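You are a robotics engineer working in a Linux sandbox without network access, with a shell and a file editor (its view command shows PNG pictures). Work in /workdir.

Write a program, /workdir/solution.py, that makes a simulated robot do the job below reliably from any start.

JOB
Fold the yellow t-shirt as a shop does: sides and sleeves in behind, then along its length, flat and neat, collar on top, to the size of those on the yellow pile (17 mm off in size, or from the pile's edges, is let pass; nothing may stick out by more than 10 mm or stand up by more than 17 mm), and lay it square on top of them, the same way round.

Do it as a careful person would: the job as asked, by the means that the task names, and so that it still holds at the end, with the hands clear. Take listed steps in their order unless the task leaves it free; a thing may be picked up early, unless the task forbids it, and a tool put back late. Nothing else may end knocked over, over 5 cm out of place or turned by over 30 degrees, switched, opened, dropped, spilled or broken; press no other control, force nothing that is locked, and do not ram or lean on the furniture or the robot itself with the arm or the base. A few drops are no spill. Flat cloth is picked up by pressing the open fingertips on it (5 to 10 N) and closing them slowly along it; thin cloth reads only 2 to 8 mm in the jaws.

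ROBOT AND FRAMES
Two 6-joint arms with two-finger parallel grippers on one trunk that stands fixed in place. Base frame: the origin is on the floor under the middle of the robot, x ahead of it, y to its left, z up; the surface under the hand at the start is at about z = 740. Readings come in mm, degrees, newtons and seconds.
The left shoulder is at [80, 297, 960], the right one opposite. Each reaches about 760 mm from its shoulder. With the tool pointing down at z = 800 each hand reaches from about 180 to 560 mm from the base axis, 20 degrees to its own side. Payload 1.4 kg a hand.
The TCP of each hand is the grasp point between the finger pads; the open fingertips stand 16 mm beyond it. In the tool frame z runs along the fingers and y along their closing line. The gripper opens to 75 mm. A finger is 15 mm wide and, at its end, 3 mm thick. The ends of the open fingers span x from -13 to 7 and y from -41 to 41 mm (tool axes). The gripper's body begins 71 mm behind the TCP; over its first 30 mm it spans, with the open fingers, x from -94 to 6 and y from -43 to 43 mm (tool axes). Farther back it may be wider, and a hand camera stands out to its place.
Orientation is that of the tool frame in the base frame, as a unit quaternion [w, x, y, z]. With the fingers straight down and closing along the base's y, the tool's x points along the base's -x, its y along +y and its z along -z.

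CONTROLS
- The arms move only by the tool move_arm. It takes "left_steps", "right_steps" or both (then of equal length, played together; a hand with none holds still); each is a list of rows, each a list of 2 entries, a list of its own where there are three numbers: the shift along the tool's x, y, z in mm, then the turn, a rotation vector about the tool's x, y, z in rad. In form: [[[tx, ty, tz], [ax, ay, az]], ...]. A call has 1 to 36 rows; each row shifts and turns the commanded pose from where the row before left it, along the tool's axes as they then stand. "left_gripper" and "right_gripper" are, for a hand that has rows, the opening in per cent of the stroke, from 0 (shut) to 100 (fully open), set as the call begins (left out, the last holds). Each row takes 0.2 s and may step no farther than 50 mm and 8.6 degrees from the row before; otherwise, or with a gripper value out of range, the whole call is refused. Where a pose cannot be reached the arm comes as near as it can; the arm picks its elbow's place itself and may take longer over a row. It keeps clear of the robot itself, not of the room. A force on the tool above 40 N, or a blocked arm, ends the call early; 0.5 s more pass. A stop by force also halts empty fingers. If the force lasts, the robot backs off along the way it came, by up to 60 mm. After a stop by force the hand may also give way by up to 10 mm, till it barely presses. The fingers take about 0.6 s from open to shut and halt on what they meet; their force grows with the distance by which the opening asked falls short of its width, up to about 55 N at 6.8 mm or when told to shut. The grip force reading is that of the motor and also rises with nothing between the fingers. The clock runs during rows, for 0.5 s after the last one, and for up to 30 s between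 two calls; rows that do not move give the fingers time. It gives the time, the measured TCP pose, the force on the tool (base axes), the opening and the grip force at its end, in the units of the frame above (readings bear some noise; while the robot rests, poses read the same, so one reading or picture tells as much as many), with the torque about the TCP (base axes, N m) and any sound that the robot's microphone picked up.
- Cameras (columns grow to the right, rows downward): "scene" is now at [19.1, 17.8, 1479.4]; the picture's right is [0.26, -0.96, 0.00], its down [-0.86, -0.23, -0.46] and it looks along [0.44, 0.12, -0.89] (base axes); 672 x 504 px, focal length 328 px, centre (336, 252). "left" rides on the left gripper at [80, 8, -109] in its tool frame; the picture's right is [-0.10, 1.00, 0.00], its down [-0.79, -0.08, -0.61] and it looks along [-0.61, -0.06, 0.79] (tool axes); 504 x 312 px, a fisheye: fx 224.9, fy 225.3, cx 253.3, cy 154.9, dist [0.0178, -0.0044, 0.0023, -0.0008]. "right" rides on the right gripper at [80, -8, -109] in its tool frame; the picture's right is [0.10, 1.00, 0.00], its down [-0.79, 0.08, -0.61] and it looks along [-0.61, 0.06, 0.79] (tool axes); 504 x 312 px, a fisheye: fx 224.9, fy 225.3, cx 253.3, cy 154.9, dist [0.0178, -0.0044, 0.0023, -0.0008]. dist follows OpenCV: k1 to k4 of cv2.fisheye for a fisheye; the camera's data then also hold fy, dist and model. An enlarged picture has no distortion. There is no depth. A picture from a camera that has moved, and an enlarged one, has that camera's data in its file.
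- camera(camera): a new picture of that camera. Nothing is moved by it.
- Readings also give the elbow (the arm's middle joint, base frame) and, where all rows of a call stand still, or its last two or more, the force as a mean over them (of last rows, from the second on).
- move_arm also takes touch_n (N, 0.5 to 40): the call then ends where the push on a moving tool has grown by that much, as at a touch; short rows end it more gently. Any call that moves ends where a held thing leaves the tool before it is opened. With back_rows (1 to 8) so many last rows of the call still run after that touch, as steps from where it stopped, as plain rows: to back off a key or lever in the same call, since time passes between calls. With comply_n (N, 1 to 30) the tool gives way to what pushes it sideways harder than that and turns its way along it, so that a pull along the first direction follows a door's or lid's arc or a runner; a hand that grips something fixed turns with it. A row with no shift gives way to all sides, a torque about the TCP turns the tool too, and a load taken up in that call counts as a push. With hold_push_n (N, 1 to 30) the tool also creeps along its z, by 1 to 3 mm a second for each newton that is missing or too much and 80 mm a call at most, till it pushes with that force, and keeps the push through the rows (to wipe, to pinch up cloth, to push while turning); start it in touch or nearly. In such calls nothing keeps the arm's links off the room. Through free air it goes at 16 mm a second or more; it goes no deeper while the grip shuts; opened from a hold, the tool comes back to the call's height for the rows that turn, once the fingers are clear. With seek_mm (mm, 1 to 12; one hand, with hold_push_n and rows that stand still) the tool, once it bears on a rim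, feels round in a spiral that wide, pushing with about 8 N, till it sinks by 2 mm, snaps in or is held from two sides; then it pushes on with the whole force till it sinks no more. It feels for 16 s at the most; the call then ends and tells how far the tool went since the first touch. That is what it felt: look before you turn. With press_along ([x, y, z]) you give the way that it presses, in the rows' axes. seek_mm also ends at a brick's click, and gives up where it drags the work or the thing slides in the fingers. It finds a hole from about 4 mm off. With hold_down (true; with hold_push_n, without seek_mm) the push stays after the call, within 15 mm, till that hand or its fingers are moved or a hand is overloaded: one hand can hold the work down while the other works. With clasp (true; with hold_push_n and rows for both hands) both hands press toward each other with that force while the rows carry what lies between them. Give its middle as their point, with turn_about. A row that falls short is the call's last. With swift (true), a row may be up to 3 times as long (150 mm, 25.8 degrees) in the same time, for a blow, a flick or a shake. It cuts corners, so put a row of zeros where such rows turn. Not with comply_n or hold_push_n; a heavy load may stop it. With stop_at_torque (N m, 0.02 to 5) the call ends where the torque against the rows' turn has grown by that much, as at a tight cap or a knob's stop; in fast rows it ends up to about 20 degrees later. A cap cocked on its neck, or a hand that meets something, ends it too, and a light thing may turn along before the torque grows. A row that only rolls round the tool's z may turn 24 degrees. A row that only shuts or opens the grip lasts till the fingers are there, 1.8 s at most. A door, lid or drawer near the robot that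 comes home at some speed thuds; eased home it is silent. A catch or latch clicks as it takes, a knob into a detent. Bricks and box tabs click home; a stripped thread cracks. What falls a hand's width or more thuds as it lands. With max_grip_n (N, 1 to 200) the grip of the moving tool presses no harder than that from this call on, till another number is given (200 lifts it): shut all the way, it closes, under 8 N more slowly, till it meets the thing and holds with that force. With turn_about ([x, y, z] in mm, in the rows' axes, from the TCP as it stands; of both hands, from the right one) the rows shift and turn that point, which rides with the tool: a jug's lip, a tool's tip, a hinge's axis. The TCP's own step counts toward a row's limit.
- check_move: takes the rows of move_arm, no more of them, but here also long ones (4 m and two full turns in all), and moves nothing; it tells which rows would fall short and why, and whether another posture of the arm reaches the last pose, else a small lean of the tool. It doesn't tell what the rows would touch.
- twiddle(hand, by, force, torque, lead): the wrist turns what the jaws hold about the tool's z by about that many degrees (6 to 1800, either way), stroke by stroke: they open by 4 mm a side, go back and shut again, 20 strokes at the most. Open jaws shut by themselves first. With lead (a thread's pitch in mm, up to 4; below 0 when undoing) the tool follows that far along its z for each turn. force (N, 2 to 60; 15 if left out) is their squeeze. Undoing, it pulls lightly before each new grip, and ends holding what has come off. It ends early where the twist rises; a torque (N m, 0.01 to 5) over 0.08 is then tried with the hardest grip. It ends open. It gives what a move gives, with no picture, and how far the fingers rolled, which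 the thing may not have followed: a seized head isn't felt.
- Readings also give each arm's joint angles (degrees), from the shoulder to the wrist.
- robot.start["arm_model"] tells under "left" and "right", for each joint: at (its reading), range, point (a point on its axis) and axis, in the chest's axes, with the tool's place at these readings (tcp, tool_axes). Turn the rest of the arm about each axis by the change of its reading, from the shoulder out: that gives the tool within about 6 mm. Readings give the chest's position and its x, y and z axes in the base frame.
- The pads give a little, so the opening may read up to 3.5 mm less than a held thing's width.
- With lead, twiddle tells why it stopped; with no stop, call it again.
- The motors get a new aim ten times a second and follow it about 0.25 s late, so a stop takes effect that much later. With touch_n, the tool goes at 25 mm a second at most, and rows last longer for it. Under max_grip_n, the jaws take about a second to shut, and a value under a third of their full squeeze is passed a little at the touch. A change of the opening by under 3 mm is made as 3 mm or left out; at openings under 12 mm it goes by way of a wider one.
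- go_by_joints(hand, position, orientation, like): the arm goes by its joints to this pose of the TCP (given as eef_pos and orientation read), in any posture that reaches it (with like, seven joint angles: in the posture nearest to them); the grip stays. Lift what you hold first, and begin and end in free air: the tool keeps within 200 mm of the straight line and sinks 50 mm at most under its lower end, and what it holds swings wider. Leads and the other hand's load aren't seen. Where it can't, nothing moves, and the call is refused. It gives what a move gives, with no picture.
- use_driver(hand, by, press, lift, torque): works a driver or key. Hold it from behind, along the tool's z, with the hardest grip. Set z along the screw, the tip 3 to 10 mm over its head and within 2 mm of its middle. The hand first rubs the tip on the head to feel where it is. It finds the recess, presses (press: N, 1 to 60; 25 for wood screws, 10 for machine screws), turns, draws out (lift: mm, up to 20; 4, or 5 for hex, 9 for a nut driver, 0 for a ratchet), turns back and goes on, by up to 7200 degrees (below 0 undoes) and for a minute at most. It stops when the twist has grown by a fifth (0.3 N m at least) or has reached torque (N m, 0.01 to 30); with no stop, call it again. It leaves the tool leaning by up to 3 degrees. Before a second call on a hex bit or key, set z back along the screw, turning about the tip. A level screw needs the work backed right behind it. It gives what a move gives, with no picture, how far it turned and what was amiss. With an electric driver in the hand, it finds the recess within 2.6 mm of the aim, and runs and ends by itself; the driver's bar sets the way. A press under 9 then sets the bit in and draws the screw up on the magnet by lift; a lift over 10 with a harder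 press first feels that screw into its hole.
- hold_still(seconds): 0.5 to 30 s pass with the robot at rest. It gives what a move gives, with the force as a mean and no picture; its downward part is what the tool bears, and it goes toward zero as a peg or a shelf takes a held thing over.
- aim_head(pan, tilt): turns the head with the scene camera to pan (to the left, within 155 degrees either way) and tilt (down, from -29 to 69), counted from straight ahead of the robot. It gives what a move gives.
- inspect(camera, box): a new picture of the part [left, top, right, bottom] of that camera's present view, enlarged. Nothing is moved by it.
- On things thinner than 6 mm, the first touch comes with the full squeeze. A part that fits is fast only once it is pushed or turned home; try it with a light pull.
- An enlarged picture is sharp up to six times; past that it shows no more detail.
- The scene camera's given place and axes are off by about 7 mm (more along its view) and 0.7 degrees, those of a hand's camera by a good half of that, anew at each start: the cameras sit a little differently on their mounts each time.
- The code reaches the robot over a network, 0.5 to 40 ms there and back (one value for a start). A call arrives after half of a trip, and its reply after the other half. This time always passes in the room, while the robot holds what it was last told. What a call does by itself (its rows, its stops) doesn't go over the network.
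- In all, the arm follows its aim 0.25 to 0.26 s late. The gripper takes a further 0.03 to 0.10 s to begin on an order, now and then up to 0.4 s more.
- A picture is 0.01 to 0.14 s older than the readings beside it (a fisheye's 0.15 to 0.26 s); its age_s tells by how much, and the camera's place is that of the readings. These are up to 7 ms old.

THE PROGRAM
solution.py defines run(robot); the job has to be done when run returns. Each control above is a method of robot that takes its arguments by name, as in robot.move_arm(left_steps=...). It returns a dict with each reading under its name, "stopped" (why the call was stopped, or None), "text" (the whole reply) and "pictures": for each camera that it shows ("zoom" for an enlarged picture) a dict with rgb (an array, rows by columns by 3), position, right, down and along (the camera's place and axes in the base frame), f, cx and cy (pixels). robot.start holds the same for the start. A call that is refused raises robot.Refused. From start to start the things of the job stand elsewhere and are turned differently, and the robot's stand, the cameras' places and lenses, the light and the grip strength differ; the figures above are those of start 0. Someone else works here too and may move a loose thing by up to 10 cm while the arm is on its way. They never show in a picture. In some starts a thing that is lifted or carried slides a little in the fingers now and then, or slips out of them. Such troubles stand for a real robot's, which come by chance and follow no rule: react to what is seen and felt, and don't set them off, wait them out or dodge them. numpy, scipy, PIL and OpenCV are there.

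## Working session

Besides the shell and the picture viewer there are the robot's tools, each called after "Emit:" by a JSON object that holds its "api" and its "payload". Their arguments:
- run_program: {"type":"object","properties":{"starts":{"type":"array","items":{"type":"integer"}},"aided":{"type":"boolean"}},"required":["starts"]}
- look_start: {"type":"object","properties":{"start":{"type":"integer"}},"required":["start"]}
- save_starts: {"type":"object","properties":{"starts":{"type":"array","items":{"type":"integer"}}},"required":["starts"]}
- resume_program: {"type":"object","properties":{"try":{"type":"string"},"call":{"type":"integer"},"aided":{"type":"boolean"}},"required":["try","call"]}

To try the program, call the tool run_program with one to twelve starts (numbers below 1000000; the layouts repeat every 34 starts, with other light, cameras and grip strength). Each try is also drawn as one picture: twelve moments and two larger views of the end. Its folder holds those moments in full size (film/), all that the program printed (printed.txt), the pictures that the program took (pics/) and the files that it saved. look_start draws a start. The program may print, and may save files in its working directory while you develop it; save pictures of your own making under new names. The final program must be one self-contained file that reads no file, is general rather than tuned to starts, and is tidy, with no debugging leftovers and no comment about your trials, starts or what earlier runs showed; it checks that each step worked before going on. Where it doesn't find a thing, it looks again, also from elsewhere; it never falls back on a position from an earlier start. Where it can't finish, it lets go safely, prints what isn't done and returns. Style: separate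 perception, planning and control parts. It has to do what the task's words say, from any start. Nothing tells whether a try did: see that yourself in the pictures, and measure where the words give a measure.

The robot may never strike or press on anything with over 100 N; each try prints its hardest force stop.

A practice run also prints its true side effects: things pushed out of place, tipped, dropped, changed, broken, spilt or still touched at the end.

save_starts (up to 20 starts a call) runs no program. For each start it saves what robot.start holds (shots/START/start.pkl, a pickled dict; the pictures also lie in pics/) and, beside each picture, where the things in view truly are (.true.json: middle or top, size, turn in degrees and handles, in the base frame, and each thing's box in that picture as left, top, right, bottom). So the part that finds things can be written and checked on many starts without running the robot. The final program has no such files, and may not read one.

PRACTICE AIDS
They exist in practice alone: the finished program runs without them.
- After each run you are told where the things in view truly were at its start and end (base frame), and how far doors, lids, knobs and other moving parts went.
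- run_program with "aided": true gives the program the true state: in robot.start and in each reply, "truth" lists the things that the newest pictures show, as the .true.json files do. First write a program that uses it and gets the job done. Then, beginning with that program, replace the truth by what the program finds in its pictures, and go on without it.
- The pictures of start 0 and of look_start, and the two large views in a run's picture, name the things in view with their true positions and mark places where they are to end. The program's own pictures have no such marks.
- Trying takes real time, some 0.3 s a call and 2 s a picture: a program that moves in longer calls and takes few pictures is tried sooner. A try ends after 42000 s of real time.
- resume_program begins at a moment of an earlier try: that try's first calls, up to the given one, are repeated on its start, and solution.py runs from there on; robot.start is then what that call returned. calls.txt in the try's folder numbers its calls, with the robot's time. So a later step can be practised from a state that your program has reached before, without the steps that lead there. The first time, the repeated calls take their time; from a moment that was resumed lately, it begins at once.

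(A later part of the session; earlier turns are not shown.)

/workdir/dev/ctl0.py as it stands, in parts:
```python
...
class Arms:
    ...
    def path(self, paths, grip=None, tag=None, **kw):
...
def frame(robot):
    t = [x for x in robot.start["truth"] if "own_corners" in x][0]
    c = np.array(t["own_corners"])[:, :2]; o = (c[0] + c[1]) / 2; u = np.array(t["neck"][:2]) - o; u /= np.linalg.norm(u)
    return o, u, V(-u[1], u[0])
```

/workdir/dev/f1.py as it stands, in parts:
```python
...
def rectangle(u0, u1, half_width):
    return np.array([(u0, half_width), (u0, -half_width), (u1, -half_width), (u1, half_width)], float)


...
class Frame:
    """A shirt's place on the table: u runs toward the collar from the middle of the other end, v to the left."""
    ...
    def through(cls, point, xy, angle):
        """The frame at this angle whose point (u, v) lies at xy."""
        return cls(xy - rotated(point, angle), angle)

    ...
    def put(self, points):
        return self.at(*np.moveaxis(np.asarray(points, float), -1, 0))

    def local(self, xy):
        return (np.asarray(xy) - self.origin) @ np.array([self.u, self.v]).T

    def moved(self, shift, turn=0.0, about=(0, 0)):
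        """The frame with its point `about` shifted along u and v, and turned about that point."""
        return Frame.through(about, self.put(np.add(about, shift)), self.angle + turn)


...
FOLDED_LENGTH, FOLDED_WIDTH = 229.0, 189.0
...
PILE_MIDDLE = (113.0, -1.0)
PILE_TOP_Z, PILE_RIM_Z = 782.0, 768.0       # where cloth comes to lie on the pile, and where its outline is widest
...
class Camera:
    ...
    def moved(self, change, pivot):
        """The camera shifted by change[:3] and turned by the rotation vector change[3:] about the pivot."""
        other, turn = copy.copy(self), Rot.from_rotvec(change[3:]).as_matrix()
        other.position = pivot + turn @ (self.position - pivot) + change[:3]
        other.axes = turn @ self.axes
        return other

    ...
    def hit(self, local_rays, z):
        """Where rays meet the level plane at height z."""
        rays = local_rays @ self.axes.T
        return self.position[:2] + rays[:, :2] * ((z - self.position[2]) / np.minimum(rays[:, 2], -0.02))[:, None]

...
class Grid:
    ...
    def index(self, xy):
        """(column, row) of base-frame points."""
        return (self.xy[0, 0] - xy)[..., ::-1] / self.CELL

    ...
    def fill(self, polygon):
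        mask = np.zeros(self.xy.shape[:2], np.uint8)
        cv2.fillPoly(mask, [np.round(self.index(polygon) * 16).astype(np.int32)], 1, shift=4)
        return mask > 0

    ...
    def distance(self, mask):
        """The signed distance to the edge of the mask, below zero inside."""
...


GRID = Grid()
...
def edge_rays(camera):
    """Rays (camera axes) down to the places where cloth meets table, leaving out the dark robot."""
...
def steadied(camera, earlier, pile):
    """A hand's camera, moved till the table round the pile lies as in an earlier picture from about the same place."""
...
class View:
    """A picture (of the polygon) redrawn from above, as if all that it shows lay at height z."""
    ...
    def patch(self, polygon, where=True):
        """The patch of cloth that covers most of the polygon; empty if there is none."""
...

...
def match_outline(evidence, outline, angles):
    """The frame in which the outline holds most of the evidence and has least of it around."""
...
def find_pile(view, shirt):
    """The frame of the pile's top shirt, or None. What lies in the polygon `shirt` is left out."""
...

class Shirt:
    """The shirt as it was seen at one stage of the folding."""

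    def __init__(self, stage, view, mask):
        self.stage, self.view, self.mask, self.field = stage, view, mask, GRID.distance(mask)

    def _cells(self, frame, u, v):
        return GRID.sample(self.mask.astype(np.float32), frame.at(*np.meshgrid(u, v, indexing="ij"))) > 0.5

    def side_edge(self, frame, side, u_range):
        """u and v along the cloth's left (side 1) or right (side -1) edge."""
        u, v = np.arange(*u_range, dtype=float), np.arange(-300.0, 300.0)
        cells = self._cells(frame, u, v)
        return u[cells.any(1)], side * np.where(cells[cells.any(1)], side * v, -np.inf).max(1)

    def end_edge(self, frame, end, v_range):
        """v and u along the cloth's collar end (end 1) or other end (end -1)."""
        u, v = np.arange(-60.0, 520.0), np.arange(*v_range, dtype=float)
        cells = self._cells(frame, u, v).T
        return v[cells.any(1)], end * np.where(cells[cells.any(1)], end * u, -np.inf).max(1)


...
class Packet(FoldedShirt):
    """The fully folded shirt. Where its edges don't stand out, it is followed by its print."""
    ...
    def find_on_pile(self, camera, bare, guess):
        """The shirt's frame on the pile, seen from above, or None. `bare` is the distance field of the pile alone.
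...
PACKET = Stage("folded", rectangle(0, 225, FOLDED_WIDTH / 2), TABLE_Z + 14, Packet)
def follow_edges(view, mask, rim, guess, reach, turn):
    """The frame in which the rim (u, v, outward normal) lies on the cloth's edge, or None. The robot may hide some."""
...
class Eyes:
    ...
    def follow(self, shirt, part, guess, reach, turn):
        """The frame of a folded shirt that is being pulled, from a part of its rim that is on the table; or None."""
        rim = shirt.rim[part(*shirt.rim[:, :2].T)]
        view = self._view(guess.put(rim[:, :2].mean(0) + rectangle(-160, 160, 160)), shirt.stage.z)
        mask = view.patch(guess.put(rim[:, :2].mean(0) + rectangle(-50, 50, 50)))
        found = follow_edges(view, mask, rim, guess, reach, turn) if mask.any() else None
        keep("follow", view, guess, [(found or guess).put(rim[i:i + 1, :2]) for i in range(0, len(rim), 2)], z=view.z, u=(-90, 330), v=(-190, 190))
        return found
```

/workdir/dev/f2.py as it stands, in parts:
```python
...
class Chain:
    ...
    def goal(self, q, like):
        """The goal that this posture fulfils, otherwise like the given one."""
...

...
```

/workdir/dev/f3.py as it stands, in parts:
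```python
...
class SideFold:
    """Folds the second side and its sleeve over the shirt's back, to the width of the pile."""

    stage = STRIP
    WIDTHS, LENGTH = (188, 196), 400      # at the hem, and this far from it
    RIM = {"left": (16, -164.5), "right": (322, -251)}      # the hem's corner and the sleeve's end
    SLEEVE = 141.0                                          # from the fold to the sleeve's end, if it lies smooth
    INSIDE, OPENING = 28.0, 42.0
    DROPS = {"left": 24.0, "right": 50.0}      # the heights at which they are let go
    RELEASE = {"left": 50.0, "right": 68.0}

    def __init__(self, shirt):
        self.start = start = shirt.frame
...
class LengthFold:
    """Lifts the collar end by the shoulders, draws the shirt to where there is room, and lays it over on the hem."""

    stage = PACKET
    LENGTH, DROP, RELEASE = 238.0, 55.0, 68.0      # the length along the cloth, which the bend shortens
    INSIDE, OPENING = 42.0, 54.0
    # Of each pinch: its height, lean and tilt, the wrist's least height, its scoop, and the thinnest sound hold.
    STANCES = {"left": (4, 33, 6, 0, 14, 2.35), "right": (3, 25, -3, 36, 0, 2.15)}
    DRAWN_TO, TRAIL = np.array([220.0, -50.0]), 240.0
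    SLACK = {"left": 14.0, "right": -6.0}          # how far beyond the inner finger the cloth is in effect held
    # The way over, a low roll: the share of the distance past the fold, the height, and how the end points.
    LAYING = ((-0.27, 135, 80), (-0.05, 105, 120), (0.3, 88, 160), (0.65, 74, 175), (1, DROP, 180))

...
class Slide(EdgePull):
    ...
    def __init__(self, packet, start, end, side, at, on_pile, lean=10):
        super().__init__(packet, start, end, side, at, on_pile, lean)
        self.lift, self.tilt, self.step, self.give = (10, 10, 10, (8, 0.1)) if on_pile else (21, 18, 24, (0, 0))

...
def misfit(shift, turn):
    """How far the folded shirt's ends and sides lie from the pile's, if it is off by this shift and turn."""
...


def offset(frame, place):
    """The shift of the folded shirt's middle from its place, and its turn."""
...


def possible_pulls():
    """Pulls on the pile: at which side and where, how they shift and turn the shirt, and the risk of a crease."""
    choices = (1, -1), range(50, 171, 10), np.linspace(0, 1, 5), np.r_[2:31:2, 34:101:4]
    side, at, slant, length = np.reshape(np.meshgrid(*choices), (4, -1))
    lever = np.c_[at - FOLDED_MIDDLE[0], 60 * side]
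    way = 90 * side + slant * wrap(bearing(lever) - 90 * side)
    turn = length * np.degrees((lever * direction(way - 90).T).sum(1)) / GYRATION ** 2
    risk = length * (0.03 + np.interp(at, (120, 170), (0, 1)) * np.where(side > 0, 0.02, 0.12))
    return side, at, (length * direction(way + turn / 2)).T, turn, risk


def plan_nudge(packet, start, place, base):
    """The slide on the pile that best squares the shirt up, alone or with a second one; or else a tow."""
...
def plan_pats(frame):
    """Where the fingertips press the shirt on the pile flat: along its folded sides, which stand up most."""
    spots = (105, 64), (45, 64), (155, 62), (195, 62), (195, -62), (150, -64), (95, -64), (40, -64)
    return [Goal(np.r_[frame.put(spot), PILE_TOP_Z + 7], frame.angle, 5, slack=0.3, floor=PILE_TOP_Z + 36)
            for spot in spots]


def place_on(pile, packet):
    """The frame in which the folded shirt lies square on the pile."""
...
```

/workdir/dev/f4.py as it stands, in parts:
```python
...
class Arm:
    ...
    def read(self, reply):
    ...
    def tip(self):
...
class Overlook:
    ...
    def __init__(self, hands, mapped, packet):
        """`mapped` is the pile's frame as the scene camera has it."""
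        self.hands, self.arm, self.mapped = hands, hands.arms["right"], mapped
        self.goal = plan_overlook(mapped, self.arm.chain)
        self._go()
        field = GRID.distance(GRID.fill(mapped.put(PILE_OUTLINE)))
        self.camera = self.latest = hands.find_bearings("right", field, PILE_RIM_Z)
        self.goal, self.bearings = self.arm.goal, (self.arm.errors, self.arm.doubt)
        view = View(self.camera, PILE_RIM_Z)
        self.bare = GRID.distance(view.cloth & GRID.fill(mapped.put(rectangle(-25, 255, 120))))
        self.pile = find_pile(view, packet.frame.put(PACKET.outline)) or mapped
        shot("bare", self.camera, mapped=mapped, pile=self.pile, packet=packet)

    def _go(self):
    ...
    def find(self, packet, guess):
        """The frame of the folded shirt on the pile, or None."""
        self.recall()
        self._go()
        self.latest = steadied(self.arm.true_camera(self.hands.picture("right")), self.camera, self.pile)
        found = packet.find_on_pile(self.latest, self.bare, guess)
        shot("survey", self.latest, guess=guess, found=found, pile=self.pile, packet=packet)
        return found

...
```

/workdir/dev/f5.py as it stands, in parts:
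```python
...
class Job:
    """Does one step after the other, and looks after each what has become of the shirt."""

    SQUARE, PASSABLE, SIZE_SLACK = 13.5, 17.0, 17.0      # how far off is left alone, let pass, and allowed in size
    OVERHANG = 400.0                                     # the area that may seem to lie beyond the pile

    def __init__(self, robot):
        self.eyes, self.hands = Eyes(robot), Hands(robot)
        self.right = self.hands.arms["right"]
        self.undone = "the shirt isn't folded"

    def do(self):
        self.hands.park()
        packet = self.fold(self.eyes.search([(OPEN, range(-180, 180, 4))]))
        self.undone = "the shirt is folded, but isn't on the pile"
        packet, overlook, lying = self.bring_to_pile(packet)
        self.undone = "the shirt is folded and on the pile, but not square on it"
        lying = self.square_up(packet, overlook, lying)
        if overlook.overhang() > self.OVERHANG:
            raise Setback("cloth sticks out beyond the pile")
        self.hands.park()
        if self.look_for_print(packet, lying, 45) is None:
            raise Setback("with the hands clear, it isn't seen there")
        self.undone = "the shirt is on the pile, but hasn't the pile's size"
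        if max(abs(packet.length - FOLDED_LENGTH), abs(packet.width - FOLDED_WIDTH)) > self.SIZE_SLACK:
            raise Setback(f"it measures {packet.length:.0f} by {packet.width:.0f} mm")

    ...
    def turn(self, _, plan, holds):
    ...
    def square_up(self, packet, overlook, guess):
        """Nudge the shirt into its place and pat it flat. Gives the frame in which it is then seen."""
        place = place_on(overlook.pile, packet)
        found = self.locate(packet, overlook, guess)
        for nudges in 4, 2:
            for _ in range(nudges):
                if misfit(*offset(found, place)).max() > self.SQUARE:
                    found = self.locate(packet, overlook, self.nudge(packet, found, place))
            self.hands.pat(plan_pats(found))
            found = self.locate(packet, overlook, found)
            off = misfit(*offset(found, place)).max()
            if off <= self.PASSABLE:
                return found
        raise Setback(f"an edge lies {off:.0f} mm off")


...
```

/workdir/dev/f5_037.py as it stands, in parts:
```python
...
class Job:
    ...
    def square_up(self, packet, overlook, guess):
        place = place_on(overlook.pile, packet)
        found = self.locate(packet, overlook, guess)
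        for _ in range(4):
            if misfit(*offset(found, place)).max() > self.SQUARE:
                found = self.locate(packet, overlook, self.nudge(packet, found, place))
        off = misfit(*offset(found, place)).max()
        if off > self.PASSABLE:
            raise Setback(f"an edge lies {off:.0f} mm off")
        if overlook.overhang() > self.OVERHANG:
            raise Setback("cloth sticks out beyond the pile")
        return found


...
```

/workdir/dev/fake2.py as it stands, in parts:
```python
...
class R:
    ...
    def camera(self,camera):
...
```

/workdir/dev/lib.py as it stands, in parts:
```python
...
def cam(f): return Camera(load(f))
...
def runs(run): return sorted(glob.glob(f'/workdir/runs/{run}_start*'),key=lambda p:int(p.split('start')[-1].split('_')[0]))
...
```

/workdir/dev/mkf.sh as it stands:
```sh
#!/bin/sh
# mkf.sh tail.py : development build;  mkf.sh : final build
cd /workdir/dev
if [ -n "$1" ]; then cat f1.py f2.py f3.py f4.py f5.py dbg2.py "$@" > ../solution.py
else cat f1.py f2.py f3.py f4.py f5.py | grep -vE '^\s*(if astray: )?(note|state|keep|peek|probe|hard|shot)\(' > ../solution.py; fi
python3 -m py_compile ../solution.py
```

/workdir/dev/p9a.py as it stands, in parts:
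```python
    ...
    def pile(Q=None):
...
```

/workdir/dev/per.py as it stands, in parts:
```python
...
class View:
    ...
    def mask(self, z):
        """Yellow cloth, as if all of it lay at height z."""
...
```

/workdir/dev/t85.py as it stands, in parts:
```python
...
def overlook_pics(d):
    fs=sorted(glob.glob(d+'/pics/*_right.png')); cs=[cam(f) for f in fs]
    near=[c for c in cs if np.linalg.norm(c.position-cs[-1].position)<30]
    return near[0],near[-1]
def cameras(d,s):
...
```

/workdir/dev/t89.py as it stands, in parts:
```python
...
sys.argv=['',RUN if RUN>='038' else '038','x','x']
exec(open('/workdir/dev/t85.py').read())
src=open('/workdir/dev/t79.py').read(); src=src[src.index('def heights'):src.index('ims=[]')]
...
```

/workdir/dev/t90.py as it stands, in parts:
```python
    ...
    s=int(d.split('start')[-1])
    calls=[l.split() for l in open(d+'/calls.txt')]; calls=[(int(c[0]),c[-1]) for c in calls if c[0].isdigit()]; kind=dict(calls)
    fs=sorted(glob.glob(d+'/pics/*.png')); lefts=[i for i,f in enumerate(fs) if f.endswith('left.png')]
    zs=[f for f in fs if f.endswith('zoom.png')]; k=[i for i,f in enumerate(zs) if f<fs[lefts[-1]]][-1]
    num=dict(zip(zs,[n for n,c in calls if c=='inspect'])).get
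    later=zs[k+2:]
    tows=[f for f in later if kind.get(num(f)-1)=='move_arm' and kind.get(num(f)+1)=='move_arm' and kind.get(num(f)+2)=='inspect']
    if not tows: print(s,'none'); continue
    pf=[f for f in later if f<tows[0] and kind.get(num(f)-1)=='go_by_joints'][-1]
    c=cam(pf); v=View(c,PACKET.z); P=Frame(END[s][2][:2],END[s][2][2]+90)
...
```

View /tmp/a.png

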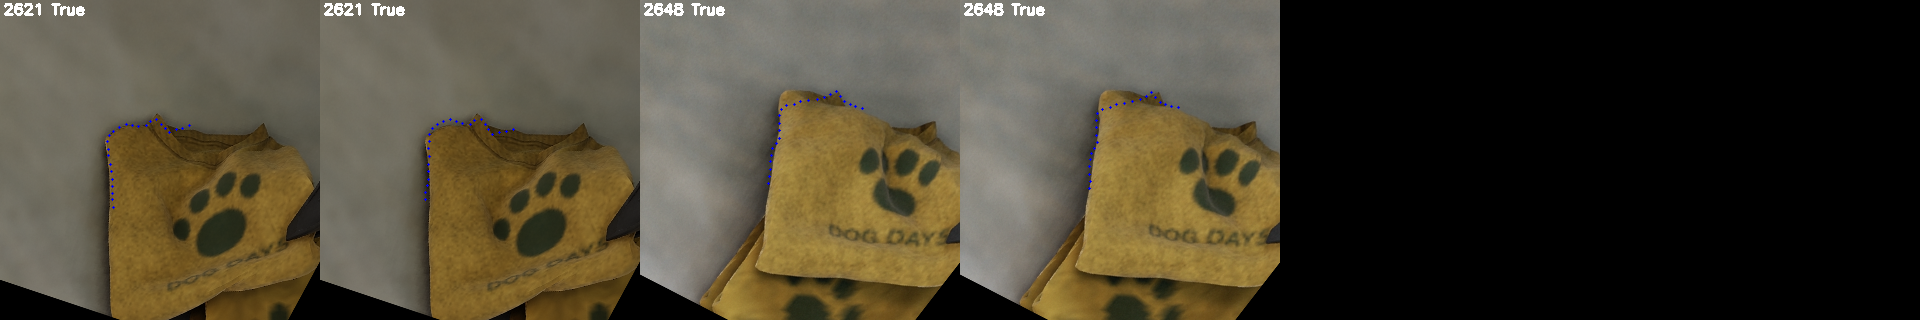

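```bash
cd /workdir/dev; cat > t91.py <<'E'
# the program's survey on the pile, replayed, against the measured extremes
import sys
sys.argv+=['','x'][:4-len(sys.argv)] if len(sys.argv)<4 else []
exec(open('/workdir/dev/t85.py').read())
from multiprocessing import Pool
def one(d):
    s=int(d.split('start')[-1])
    calls=[l.split() for l in open(d+'/calls.txt')]; calls=[(int(c[0]),c[-1]) for c in calls if c[0].isdigit()]; kind=dict(calls)
    fs=sorted(glob.glob(d+'/pics/*.png')); lefts=[i for i,f in enumerate(fs) if f.endswith('left.png')]
    zs=[f for f in fs if f.endswith('zoom.png')]; k=[i for i,f in enumerate(zs) if f<fs[lefts[-1]]][-1]
    num=dict(zip(zs,[n for n,c in calls if c=='inspect'])).get; later=zs[k+2:]
    tows=[f for f in later if kind.get(num(f)-1)=='move_arm' and kind.get(num(f)+1)=='move_arm' and kind.get(num(f)+2)=='inspect']
    pf=[f for f in later if f<tows[0] and kind.get(num(f)-1)=='go_by_joints'][-1]
    v=View(cam(pf),PACKET.z); P,b,last=cameras(d,s)
    off=~GRID.fill(P.put(rectangle(-125,125,106)))
    g=match_outline((v.cloth&off)-0.5,PACKET.outline,range(-25,60,4)); pk=Packet(PACKET,v,v.patch(g.put(PACKET.outline),off),g)
    mapped=Frame.through((113,0),P.origin,P.angle); view=View(b,PILE_RIM_Z)
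    bare=GRID.distance(view.cloth&GRID.fill(mapped.put(rectangle(-25,255,120)))); pile=find_pile(view,pk.frame.put(PACKET.outline)) or mapped
    place=place_on(pile,pk); raw0,_=overlook_pics(d); turn=b.axes@raw0.axes.T; out=[f'{s} packet {pk.length:.0f} x {pk.width:.0f}']
    for f in [f for f in fs if f.endswith('right.png') and f>tows[-1]]:
        c=cam(f)
        if np.linalg.norm(c.position-raw0.position)>30: continue
        l=copy.copy(c); l.axes=turn@c.axes; l.position=b.position+turn@(c.position-raw0.position); l=steadied(l,b,pile)
        found=pk.find_on_pile(l,bare,place)
        C=Frame(pile.put(PILE_MIDDLE),pile.angle); rays=edge_rays(l); z=np.interp(C.local(l.hit(rays,PILE_TOP_Z+10))[:,0],(40,100),(PILE_TOP_Z+14,PILE_TOP_Z+5)); e=C.local(l.hit(rays,z)); e=e[(np.abs(e)<(165,140)).all(1)]
        ex=[np.percentile(x[x>0.75*h],90)-h if (x>0.75*h).sum()>10 else -30 for x,h in ((-e[:,0],114.5),(e[:,0],114.5),(-e[:,1],94.5),(e[:,1],94.5))]
        sh,t=offset(found,place) if found else ((99,99),99)
        out.append(f'    {os.path.basename(f)[:3]} off {np.round(sh)} {t:.1f} misfit {misfit(sh,t).round()} | beyond fold/collar/right/left {np.round(ex)}')
    return '\n'.join(out)
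with Pool(4) as p: print('\n'.join(p.map(one,runs(sys.argv[1]))))
E
nproc; time python3 t91.py 038
```

```text
2
2618 packet 228 x 197
    176 off [6. 3.] -4.6 misfit [12. 10.] | beyond fold/collar/right/left [-1.  3. -0. 18.]
    206 off [5. 3.] -3.9 misfit [10.  9.] | beyond fold/collar/right/left [-0.  2. -1. 18.]
2621 packet 229 x 189
    189 off [2. 5.] -6.7 misfit [10. 15.] | beyond fold/collar/right/left [ 3. -3. -8. 18.]
    200 off [ -2. -11.] 2.4 misfit [ 5. 14.] | beyond fold/collar/right/left [10. -4. 15. -3.]
    229 off [ -5. -12.] 0.9 misfit [ 6. 13.] | beyond fold/collar/right/left [11. -5. 14. -0.]
2624 packet 222 x 204
    186 off [ 2. -2.] -0.9 misfit [3. 4.] | beyond fold/collar/right/left [-3. -2.  8.  2.]
    215 off [ 2. -4.] -0.8 misfit [3. 5.] | beyond fold/collar/right/left [-2. -0. 11.  3.]
2627 packet 227 x 194
    191 off [7. 8.] 0.0 misfit [7. 8.] | beyond fold/collar/right/left [-2.  3. -7. 14.]
    221 off [ 5. 10.] -0.3 misfit [ 6. 11.] | beyond fold/collar/right/left [-2. -1. -8. 13.]
2630 packet 222 x 187
    190 off [ 3. 10.] -3.4 misfit [ 7. 15.] | beyond fold/collar/right/left [-0. -4. -9. 14.]
    201 off [-0. -3.] 1.4 misfit [2. 5.] | beyond fold/collar/right/left [ 0. -6. 10.  2.]
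    230 off [-0. -4.] 0.2 misfit [1. 4.] | beyond fold/collar/right/left [-0. -6.  8.  3.]
2633 packet 239 x 199
    185 off [-10. -14.] 4.0 misfit [15. 20.] | beyond fold/collar/right/left [22. -0. 24. -8.]
    199 off [-10.  14.] -0.2 misfit [10. 14.] | beyond fold/collar/right/left [24.  7.  8. 21.]
    228 off [-10.  13.] 0.9 misfit [11. 14.] | beyond fold/collar/right/left [24.  5.  8. 20.]
2636 packet 235 x 187
    193 off [-6.  2.] -9.7 misfit [18. 16.] | beyond fold/collar/right/left [14.  3. -3. 23.]
    205 off [ -8. -17.] -1.1 misfit [ 9. 18.] | beyond fold/collar/right/left [10. -5. 20.  1.]
    217 off [ 3. -7.] -1.6 misfit [5. 9.] | beyond fold/collar/right/left [ 8.  5.  9. 13.]
    246 off [ 3. -6.] -1.3 misfit [4. 8.] | beyond fold/collar/right/left [ 8.  5.  8. 15.]
2639 packet 226 x 190
    182 off [7. 0.] -1.0 misfit [9. 2.] | beyond fold/collar/right/left [0. 5. 0. 8.]
    211 off [6. 0.] 0.2 misfit [6. 1.] | beyond fold/collar/right/left [-1.  4.  4. 12.]
2642 packet 238 x 197
    185 off [  1. -28.] 2.1 misfit [ 3. 31.] | beyond fold/collar/right/left [11.  7. 36. -7.]
    196 off [-2. -8.] -2.1 misfit [ 5. 11.] | beyond fold/collar/right/left [10. -3. 11. -1.]
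    225 off [-3. -7.] -1.5 misfit [5. 9.] | beyond fold/collar/right/left [11. -4. 11.  2.]
2645 packet 229 x 185
    207 off [ 2. 10.] -5.0 misfit [ 9. 18.] | beyond fold/collar/right/left [ 2. -3. -5. 15.]
    219 off [1. 1.] -0.2 misfit [2. 1.] | beyond fold/collar/right/left [ 1. -4. -3.  7.]
    248 off [ 2. -2.] 2.1 misfit [5. 5.] | beyond fold/collar/right/left [ 3. -2.  2.  5.]
2648 packet 234 x 188
    179 off [  1. -20.] 3.6 misfit [ 6. 25.] | beyond fold/collar/right/left [ 5.  4. 28. -8.]
    190 off [ 4. -9.] 1.0 misfit [ 5. 11.] | beyond fold/collar/right/left [ 3.  2. 10. -3.]
    220 off [ 3. -4.] 1.8 misfit [6. 6.] | beyond fold/collar/right/left [5. 4. 6. 5.]
2651 packet 226 x 184
    174 off [ 3. -0.] -2.5 misfit [6. 4.] | beyond fold/collar/right/left [-5. -2. -2.  4.]
    204 off [ 2. -1.] -1.9 misfit [5. 4.] | beyond fold/collar/right/left [-2. -3.  1.  3.]
real	0m44.731s
user	1m24.061s
sys	0m2.360s
```

```bash
cd /workdir/dev; python3 - <<'E'
def sub(f,a,b):
    s=open(f).read(); assert s.count(a)==1,(f,a,s.count(a)); open(f,'w').write(s.replace(a,b))
sub('f1.py','''class Shirt:
    """The shirt as it was seen''','''def find_overhangs(camera, pile):
    """How far the cloth, seen from above, lies beyond the pile's [[folded end, right side], [collar, left side]]."""
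    rays, middle = edge_rays(camera), Frame(pile.put(PILE_MIDDLE), pile.angle)
    heights = np.interp(middle.local(camera.hit(rays, PILE_TOP_Z + 10))[:, 0], (40, 100), (14, 5))
    edge, half = middle.local(camera.hit(rays, PILE_TOP_Z + heights)), np.array([FOLDED_LENGTH, FOLDED_WIDTH]) / 2
    edge = edge[(np.abs(edge) < half + 48).all(1)]
    beyond = np.r_[(-edge - half).T, (edge - half).T]
    return np.reshape([np.percentile(np.r_[side[side > -25], -25], 90) for side in beyond], (2, 2))


class Shirt:
    """The shirt as it was seen''')
sub('f3.py','WIDTHS, LENGTH = (188, 196), 400','WIDTHS, LENGTH = (185, 193), 400')
sub('f3.py','LENGTH, DROP, RELEASE = 238.0,','LENGTH, DROP, RELEASE = 237.0,')
sub('f3.py','''def possible_pulls():''','''def weighed(frame, place, overhangs):
    """The frame of a shirt near its place, corrected by how much more it hangs over one edge than over the other."""
    shift, turn = offset(frame, place)
    seen = (overhangs[1] - overhangs[0]) / 2 + (0, 35 * np.radians(turn))      # the sides show near the folded end
    return frame.moved(0.6 * (seen - shift) * (np.abs(shift) < 16) * (abs(turn) < 8))


def needs_nudge(frame, place, overhangs):
    """Whether an edge lies well off, or the cloth hangs well over one while there is room at the other."""
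    lopsided = (overhangs.max(0) > 15.5) & (np.ptp(overhangs, axis=0) > 10)
    return misfit(*offset(frame, place)).max() > 13.5 or lopsided.any()


def possible_pulls():''')
sub('f3.py','spots = (105, 64), (45, 64), (155, 62), (195, 62), (195, -62), (150, -64), (95, -64), (40, -64)',
 'spots = (45, 64), (105, 64), (155, 62), (195, 62), (135, 34), (75, 34), (40, -64), (95, -64), (150, -64), (195, -62)')
sub('f4.py','''        self.pile = find_pile(view, packet.frame.put(PACKET.outline)) or mapped
''','''        self.pile = find_pile(view, packet.frame.put(PACKET.outline)) or mapped
        self.overhangs = np.zeros((2, 2))
''')
s=open('f4.py').read(); a=s.index('        found = packet.find_on_pile('); print(s[a:])
E
```

```text
        found = packet.find_on_pile(self.latest, self.bare, guess)
        shot("survey", self.latest, guess=guess, found=found, pile=self.pile, packet=packet)
        return found

    def overhang(self):
        """The area of cloth that the latest look showed well beyond the pile's edges."""
        edges = self.pile.put(rectangle(-FOLDED_LENGTH / 2, FOLDED_LENGTH / 2, FOLDED_WIDTH / 2) + PILE_MIDDLE)
        cloth = View(self.latest, PILE_TOP_Z).patch(edges)
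        return GRID.area(cloth & (GRID.distance(GRID.fill(edges)) > 20))
```

```bash
cd /workdir/dev; python3 - <<'E'
def sub(f,a,b):
    s=open(f).read(); assert s.count(a)==1,(f,a,s.count(a)); open(f,'w').write(s.replace(a,b))
sub('f3.py','spots = (45, 64), (105, 64), (155, 62), (195, 62), (135, 34), (75, 34), (40, -64), (95, -64), (150, -64), (195, -62)',
 'spots = (105, 64), (45, 64), (80, 36), (130, 36), (155, 62), (195, 62), (195, -62), (150, -64), (95, -64), (40, -64)')
sub('f4.py','''        found = packet.find_on_pile(self.latest, self.bare, guess)
''','''        self.overhangs = find_overhangs(self.latest, self.pile)
        found = packet.find_on_pile(self.latest, self.bare, guess)
''')
sub('f4.py','''        return found

    def overhang(self):''','''        return found and weighed(found, place_on(self.pile, packet), self.overhangs)

    def stray_area(self):''')
sub('f5.py','''    SQUARE, PASSABLE, SIZE_SLACK = 13.5, 17.0, 17.0      # how far off is left alone, let pass, and allowed in size
    OVERHANG = 400.0                                     # the area that may seem to lie beyond the pile
''','''    PASSABLE = 17.0         # how far off the edges and the size may be
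    STRAY_AREA = 400.0      # how much cloth may seem to lie well beyond the pile
''')
sub('f5.py','overlook.overhang() > self.OVERHANG','overlook.stray_area() > self.STRAY_AREA')
sub('f5.py','> self.SIZE_SLACK:','> self.PASSABLE:')
sub('f5.py','if misfit(*offset(found, place)).max() > self.SQUARE:','if needs_nudge(found, place, overlook.overhangs):')
sub('f5.py','off = misfit(*offset(found, place)).max()\n','off = max(misfit(*offset(found, place)).max(), overlook.overhangs.max() - 1)\n')
sub('f1.py','''        found = follow_edges(view, mask, rim, guess, reach, turn) if mask.any() else None
''','''        found = follow_edges(view, mask, rim, guess, reach, turn) if mask.any() else None
''')
s=open('f1.py').read(); a=s.index('        found = follow_edges(view'); print(s[a:])
s=open('t91.py').read()
s=s.replace("        sh,t=offset(found,place)","        oh=find_overhangs(l,pile); found=found and weighed(found,place,oh); ex=oh.T.ravel(); nn=found and needs_nudge(found,place,oh); pl=nn and plan_nudge(pk,found,place,np.array([80.,-297]))\n        sh,t=offset(found,place)")
s=s.replace("{np.round(ex)}')","{np.round(ex)}'+(f' NUDGE side {pl.side} at {found.local(pl.pinches[\"right\"].goal.tip[:2])[0]:.0f} -> {offset(pl.end,place)[0].round()} {offset(pl.end,place)[1]:.1f}' if nn else ''))")
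s=s.replace('Pool(4)','Pool(2)')
open('t91.py','w').write(s)
E
python3 t91.py 038
```

```text
        found = follow_edges(view, mask, rim, guess, reach, turn) if mask.any() else None
        keep("follow", view, guess, [(found or guess).put(rim[i:i + 1, :2]) for i in range(0, len(rim), 2)], z=view.z, u=(-90, 330), v=(-190, 190))
        return found

2618 packet 228 x 197
    176 off [4. 5.] -4.6 misfit [ 9. 12.] | beyond fold/collar/right/left [-1.  3. -0. 18.] NUDGE side -1 at 50 -> [ 3. -3.] -0.1
    206 off [3. 6.] -3.9 misfit [ 7. 12.] | beyond fold/collar/right/left [-0.  2. -1. 18.] NUDGE side -1 at 50 -> [ 1. -2.] -0.4
2621 packet 229 x 189
    189 off [-1.  8.] -6.7 misfit [ 9. 18.] | beyond fold/collar/right/left [ 3. -3. -8. 18.] NUDGE side -1 at 50 -> [-1. -2.] -1.1
    200 off [-5. -9.] 2.4 misfit [ 8. 12.] | beyond fold/collar/right/left [10. -4. 15. -3.]
    229 off [-7. -9.] 0.9 misfit [ 8. 10.] | beyond fold/collar/right/left [11. -5. 14. -0.]
2624 packet 222 x 204
    186 off [ 1. -3.] -0.9 misfit [2. 5.] | beyond fold/collar/right/left [-3. -2.  8.  2.]
    215 off [ 1. -4.] -0.8 misfit [2. 5.] | beyond fold/collar/right/left [-2. -0. 11.  3.]
2627 packet 227 x 194
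    191 off [ 4. 10.] 0.0 misfit [ 4. 10.] | beyond fold/collar/right/left [-2.  3. -7. 14.]
    221 off [ 2. 10.] -0.3 misfit [ 3. 11.] | beyond fold/collar/right/left [-2. -1. -8. 13.]
2630 packet 222 x 187
    190 off [ 0. 10.] -3.4 misfit [ 4. 15.] | beyond fold/collar/right/left [-0. -4. -9. 14.] NUDGE side -1 at 70 -> [-0. -0.] 0.3
    201 off [-2. -3.] 1.4 misfit [4. 5.] | beyond fold/collar/right/left [ 0. -6. 10.  2.]
    230 off [-2. -3.] 0.2 misfit [2. 3.] | beyond fold/collar/right/left [-0. -6.  8.  3.]
2633 packet 239 x 199
    185 off [-10. -14.] 4.0 misfit [15. 20.] | beyond fold/collar/right/left [22. -0. 24. -8.] NUDGE side 1 at 160 -> [-0.  1.] 4.0
    199 off [-9. 10.] -0.2 misfit [ 9. 10.] | beyond fold/collar/right/left [24.  7.  8. 21.] NUDGE side -1 at 170 -> [ 1. -1.] -0.2
    228 off [-10.   9.] 0.9 misfit [11. 10.] | beyond fold/collar/right/left [24.  5.  8. 20.] NUDGE side -1 at 170 -> [-1.  0.] 0.9
2636 packet 235 x 187
    193 off [-6.  2.] -9.7 misfit [18. 16.] | beyond fold/collar/right/left [14.  3. -3. 23.] NUDGE side -1 at 50 -> [ -8. -12.] -1.9
    205 off [ -8. -17.] -1.1 misfit [ 9. 18.] | beyond fold/collar/right/left [10. -5. 20.  1.] NUDGE side 1 at 150 -> [-0. -0.] 0.5
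    217 off [ 1. -2.] -1.6 misfit [2. 4.] | beyond fold/collar/right/left [ 8.  5.  9. 13.]
    246 off [ 0. -1.] -1.3 misfit [2. 3.] | beyond fold/collar/right/left [ 8.  5.  8. 15.]
2639 packet 226 x 190
    182 off [4. 2.] -1.0 misfit [6. 4.] | beyond fold/collar/right/left [0. 5. 0. 8.]
    211 off [4. 3.] 0.2 misfit [4. 3.] | beyond fold/collar/right/left [-1.  3.  4. 12.]
2642 packet 238 x 197
    185 off [ -1. -28.] 2.1 misfit [ 4. 31.] | beyond fold/collar/right/left [11.  7. 36. -7.] NUDGE side 1 at 100 -> [-1.  0.] -0.9
    196 off [-5. -7.] -2.1 misfit [ 8. 10.] | beyond fold/collar/right/left [10. -3. 11. -1.]
    225 off [-6. -6.] -1.5 misfit [8. 8.] | beyond fold/collar/right/left [11. -4. 11.  2.]
2645 packet 229 x 185
    207 off [-1.  9.] -5.0 misfit [ 7. 16.] | beyond fold/collar/right/left [ 2. -3. -5. 15.] NUDGE side -1 at 50 -> [-1.  1.] -0.6
    219 off [-1.  3.] -0.2 misfit [1. 4.] | beyond fold/collar/right/left [ 2. -4. -3.  7.]
    248 off [-1.  1.] 2.1 misfit [3. 4.] | beyond fold/collar/right/left [ 3. -2.  2.  5.]
2648 packet 234 x 188
    179 off [  0. -20.] 3.6 misfit [ 5. 25.] | beyond fold/collar/right/left [ 5.  4. 28. -8.] NUDGE side 1 at 90 -> [-1.  0.] -0.3
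    190 off [ 1. -7.] 1.0 misfit [2. 9.] | beyond fold/collar/right/left [ 3.  2. 10. -3.]
    220 off [ 1. -1.] 1.8 misfit [3. 4.] | beyond fold/collar/right/left [5. 4. 6. 5.]
2651 packet 226 x 184
    174 off [2. 1.] -2.5 misfit [5. 5.] | beyond fold/collar/right/left [-5. -2. -2.  4.]
    204 off [ 0. -0.] -1.9 misfit [3. 3.] | beyond fold/collar/right/left [-1. -3.  1.  3.]
```

```bash
cd /workdir/dev; python3 - <<'E'
def sub(f,a,b):
    s=open(f).read(); assert s.count(a)==1,(f,a,s.count(a)); open(f,'w').write(s.replace(a,b))
s=open('f1.py').read(); a=s.index('        found = follow_edges(view')
open('f1.py','w').write(s[:a]+'        return follow_edges(view, mask, rim, guess, reach, turn) if mask.any() else None\n')
sub('f3.py','(10, 10, 10, (8, 0.1))','(10, 10, 10, (6, 0.2))')
E
sh mkf.sh; python3 unused.py; awk 'length>120' ../solution.py; diff final_038.py ../solution.py; timeout 500 python3 fake2.py 3 2>&1 | tail -15; cmp ../solution.py final_038.py
```

```text
def run
404a405,414
> def find_overhangs(camera, pile):
>     """How far the cloth, seen from above, lies beyond the pile's [[folded end, right side], [collar, left side]]."""
>     rays, middle = edge_rays(camera), Frame(pile.put(PILE_MIDDLE), pile.angle)
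>     heights = np.interp(middle.local(camera.hit(rays, PILE_TOP_Z + 10))[:, 0], (40, 100), (14, 5))
>     edge, half = middle.local(camera.hit(rays, PILE_TOP_Z + heights)), np.array([FOLDED_LENGTH, FOLDED_WIDTH]) / 2
>     edge = edge[(np.abs(edge) < half + 48).all(1)]
>     beyond = np.r_[(-edge - half).T, (edge - half).T]
>     return np.reshape([np.percentile(np.r_[side[side > -25], -25], 90) for side in beyond], (2, 2))
> 
> 
569c579
<     def gaps(x):
---
>     def gaps(x, if_hidden):
571c581
<         return np.where(hidden, 4.0, GRID.sample(field, place(x).put(points)))
---
>         return np.where(hidden, if_hidden, GRID.sample(field, place(x).put(points)))
574c584,585
<         return least_squares(gaps, x, loss="cauchy", f_scale=width, x_scale=[1, 1, 0.6], max_nfev=15)
---
>         return least_squares(gaps, x, loss="cauchy", f_scale=width, x_scale=[1, 1, 0.6], max_nfev=15,
>                              args=(1.6 * width,))
578c589
<                     key=lambda x: np.minimum(np.abs(gaps(x)), 25).sum())
---
>                     key=lambda x: np.minimum(np.abs(gaps(x, 15)), 25).sum())
580c591
<     sound = (np.abs(gaps(x)) < 3.5).mean() > 0.35 and np.hypot(*x[:2]) < 1.6 * reach and abs(x[2]) < 2 * turn
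---
>     sound = (np.abs(gaps(x, np.inf)) < 4.5).mean() > 0.35 and np.hypot(*x[:2]) < 1.6 * reach and abs(x[2]) < 2 * turn
666,667c677
<         found = follow_edges(view, mask, rim, guess, reach, turn) if mask.any() else None
<         return found
---
>         return follow_edges(view, mask, rim, guess, reach, turn) if mask.any() else None
1018c1028
<     WIDTHS, LENGTH = (188, 196), 400      # at the hem, and this far from it
---
>     WIDTHS, LENGTH = (185, 193), 400      # at the hem, and this far from it
1069c1079
<     LENGTH, DROP, RELEASE = 238.0, 55.0, 68.0      # the length along the cloth, which the bend shortens
---
>     LENGTH, DROP, RELEASE = 237.0, 55.0, 68.0      # the length along the cloth, which the bend shortens
1169c1179
<         self.lift, self.tilt, self.step, self.give = (10, 10, 10, (8, 0.1)) if on_pile else (21, 18, 24, (0, 0))
---
>         self.lift, self.tilt, self.step, self.give = (10, 10, 10, (6, 0.2)) if on_pile else (21, 18, 24, (0, 0))
1358a1369,1381
> def weighed(frame, place, overhangs):
>     """The frame of a shirt near its place, corrected by how much more it hangs over one edge than over the other."""
>     shift, turn = offset(frame, place)
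>     seen = (overhangs[1] - overhangs[0]) / 2 + (0, 35 * np.radians(turn))      # the sides show near the folded end
>     return frame.moved(0.6 * (seen - shift) * (np.abs(shift) < 16) * (abs(turn) < 8))
> 
> 
> def needs_nudge(frame, place, overhangs):
>     """Whether an edge lies well off, or the cloth hangs well over one while there is room at the other."""
>     lopsided = (overhangs.max(0) > 15.5) & (np.ptp(overhangs, axis=0) > 10)
>     return misfit(*offset(frame, place)).max() > 13.5 or lopsided.any()
> 
> 
1389c1412
<     spots = (105, 64), (45, 64), (155, 62), (195, 62), (195, -62), (150, -64), (95, -64), (40, -64)
---
>     spots = (105, 64), (45, 64), (80, 36), (130, 36), (155, 62), (195, 62), (195, -62), (150, -64), (95, -64), (40, -64)
1861a1885
>         self.overhangs = np.zeros((2, 2))
1874a1899
>         self.overhangs = find_overhangs(self.latest, self.pile)
1876c1901
<         return found
---
>         return found and weighed(found, place_on(self.pile, packet), self.overhangs)
1878c1903
<     def overhang(self):
---
>     def stray_area(self):
1890,1891c1915,1916
<     SQUARE, PASSABLE, SIZE_SLACK = 13.5, 17.0, 17.0      # how far off is left alone, let pass, and allowed in size
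<     OVERHANG = 400.0                                     # the area that may seem to lie beyond the pile
---
>     PASSABLE = 17.0         # how far off the edges and the size may be
>     STRAY_AREA = 400.0      # how much cloth may seem to lie well beyond the pile
1905c1930
<         if overlook.overhang() > self.OVERHANG:
---
>         if overlook.stray_area() > self.STRAY_AREA:
1911c1936
<         if max(abs(packet.length - FOLDED_LENGTH), abs(packet.width - FOLDED_WIDTH)) > self.SIZE_SLACK:
---
>         if max(abs(packet.length - FOLDED_LENGTH), abs(packet.width - FOLDED_WIDTH)) > self.PASSABLE:
2048c2073
<                 if misfit(*offset(found, place)).max() > self.SQUARE:
---
>                 if needs_nudge(found, place, overlook.overhangs):
2052c2077
<             off = misfit(*offset(found, place)).max()
---
>             off = max(misfit(*offset(found, place)).max(), overlook.overhangs.max() - 1)
/workdir/solution.py:1494: RuntimeWarning: invalid value encountered in divide
  keeps = (lead * way > 0) & (np.abs(np.abs(lead) / band - 1.1) < 0.5) & (len(postures) <= 4)
  WORLD (array([-13.08660122,  -5.18076855]), -2.6317883826966977)
  WORLD (array([-1.50297615,  2.96352018]), 0.3068793081291119)
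start 3 t 191.0 calls 120 cpu 34
../solution.py final_038.py differ: byte 18190, line 405
```

```bash
cd /workdir; cp solution.py dev/final_039.py
```

```text
(no output)
```

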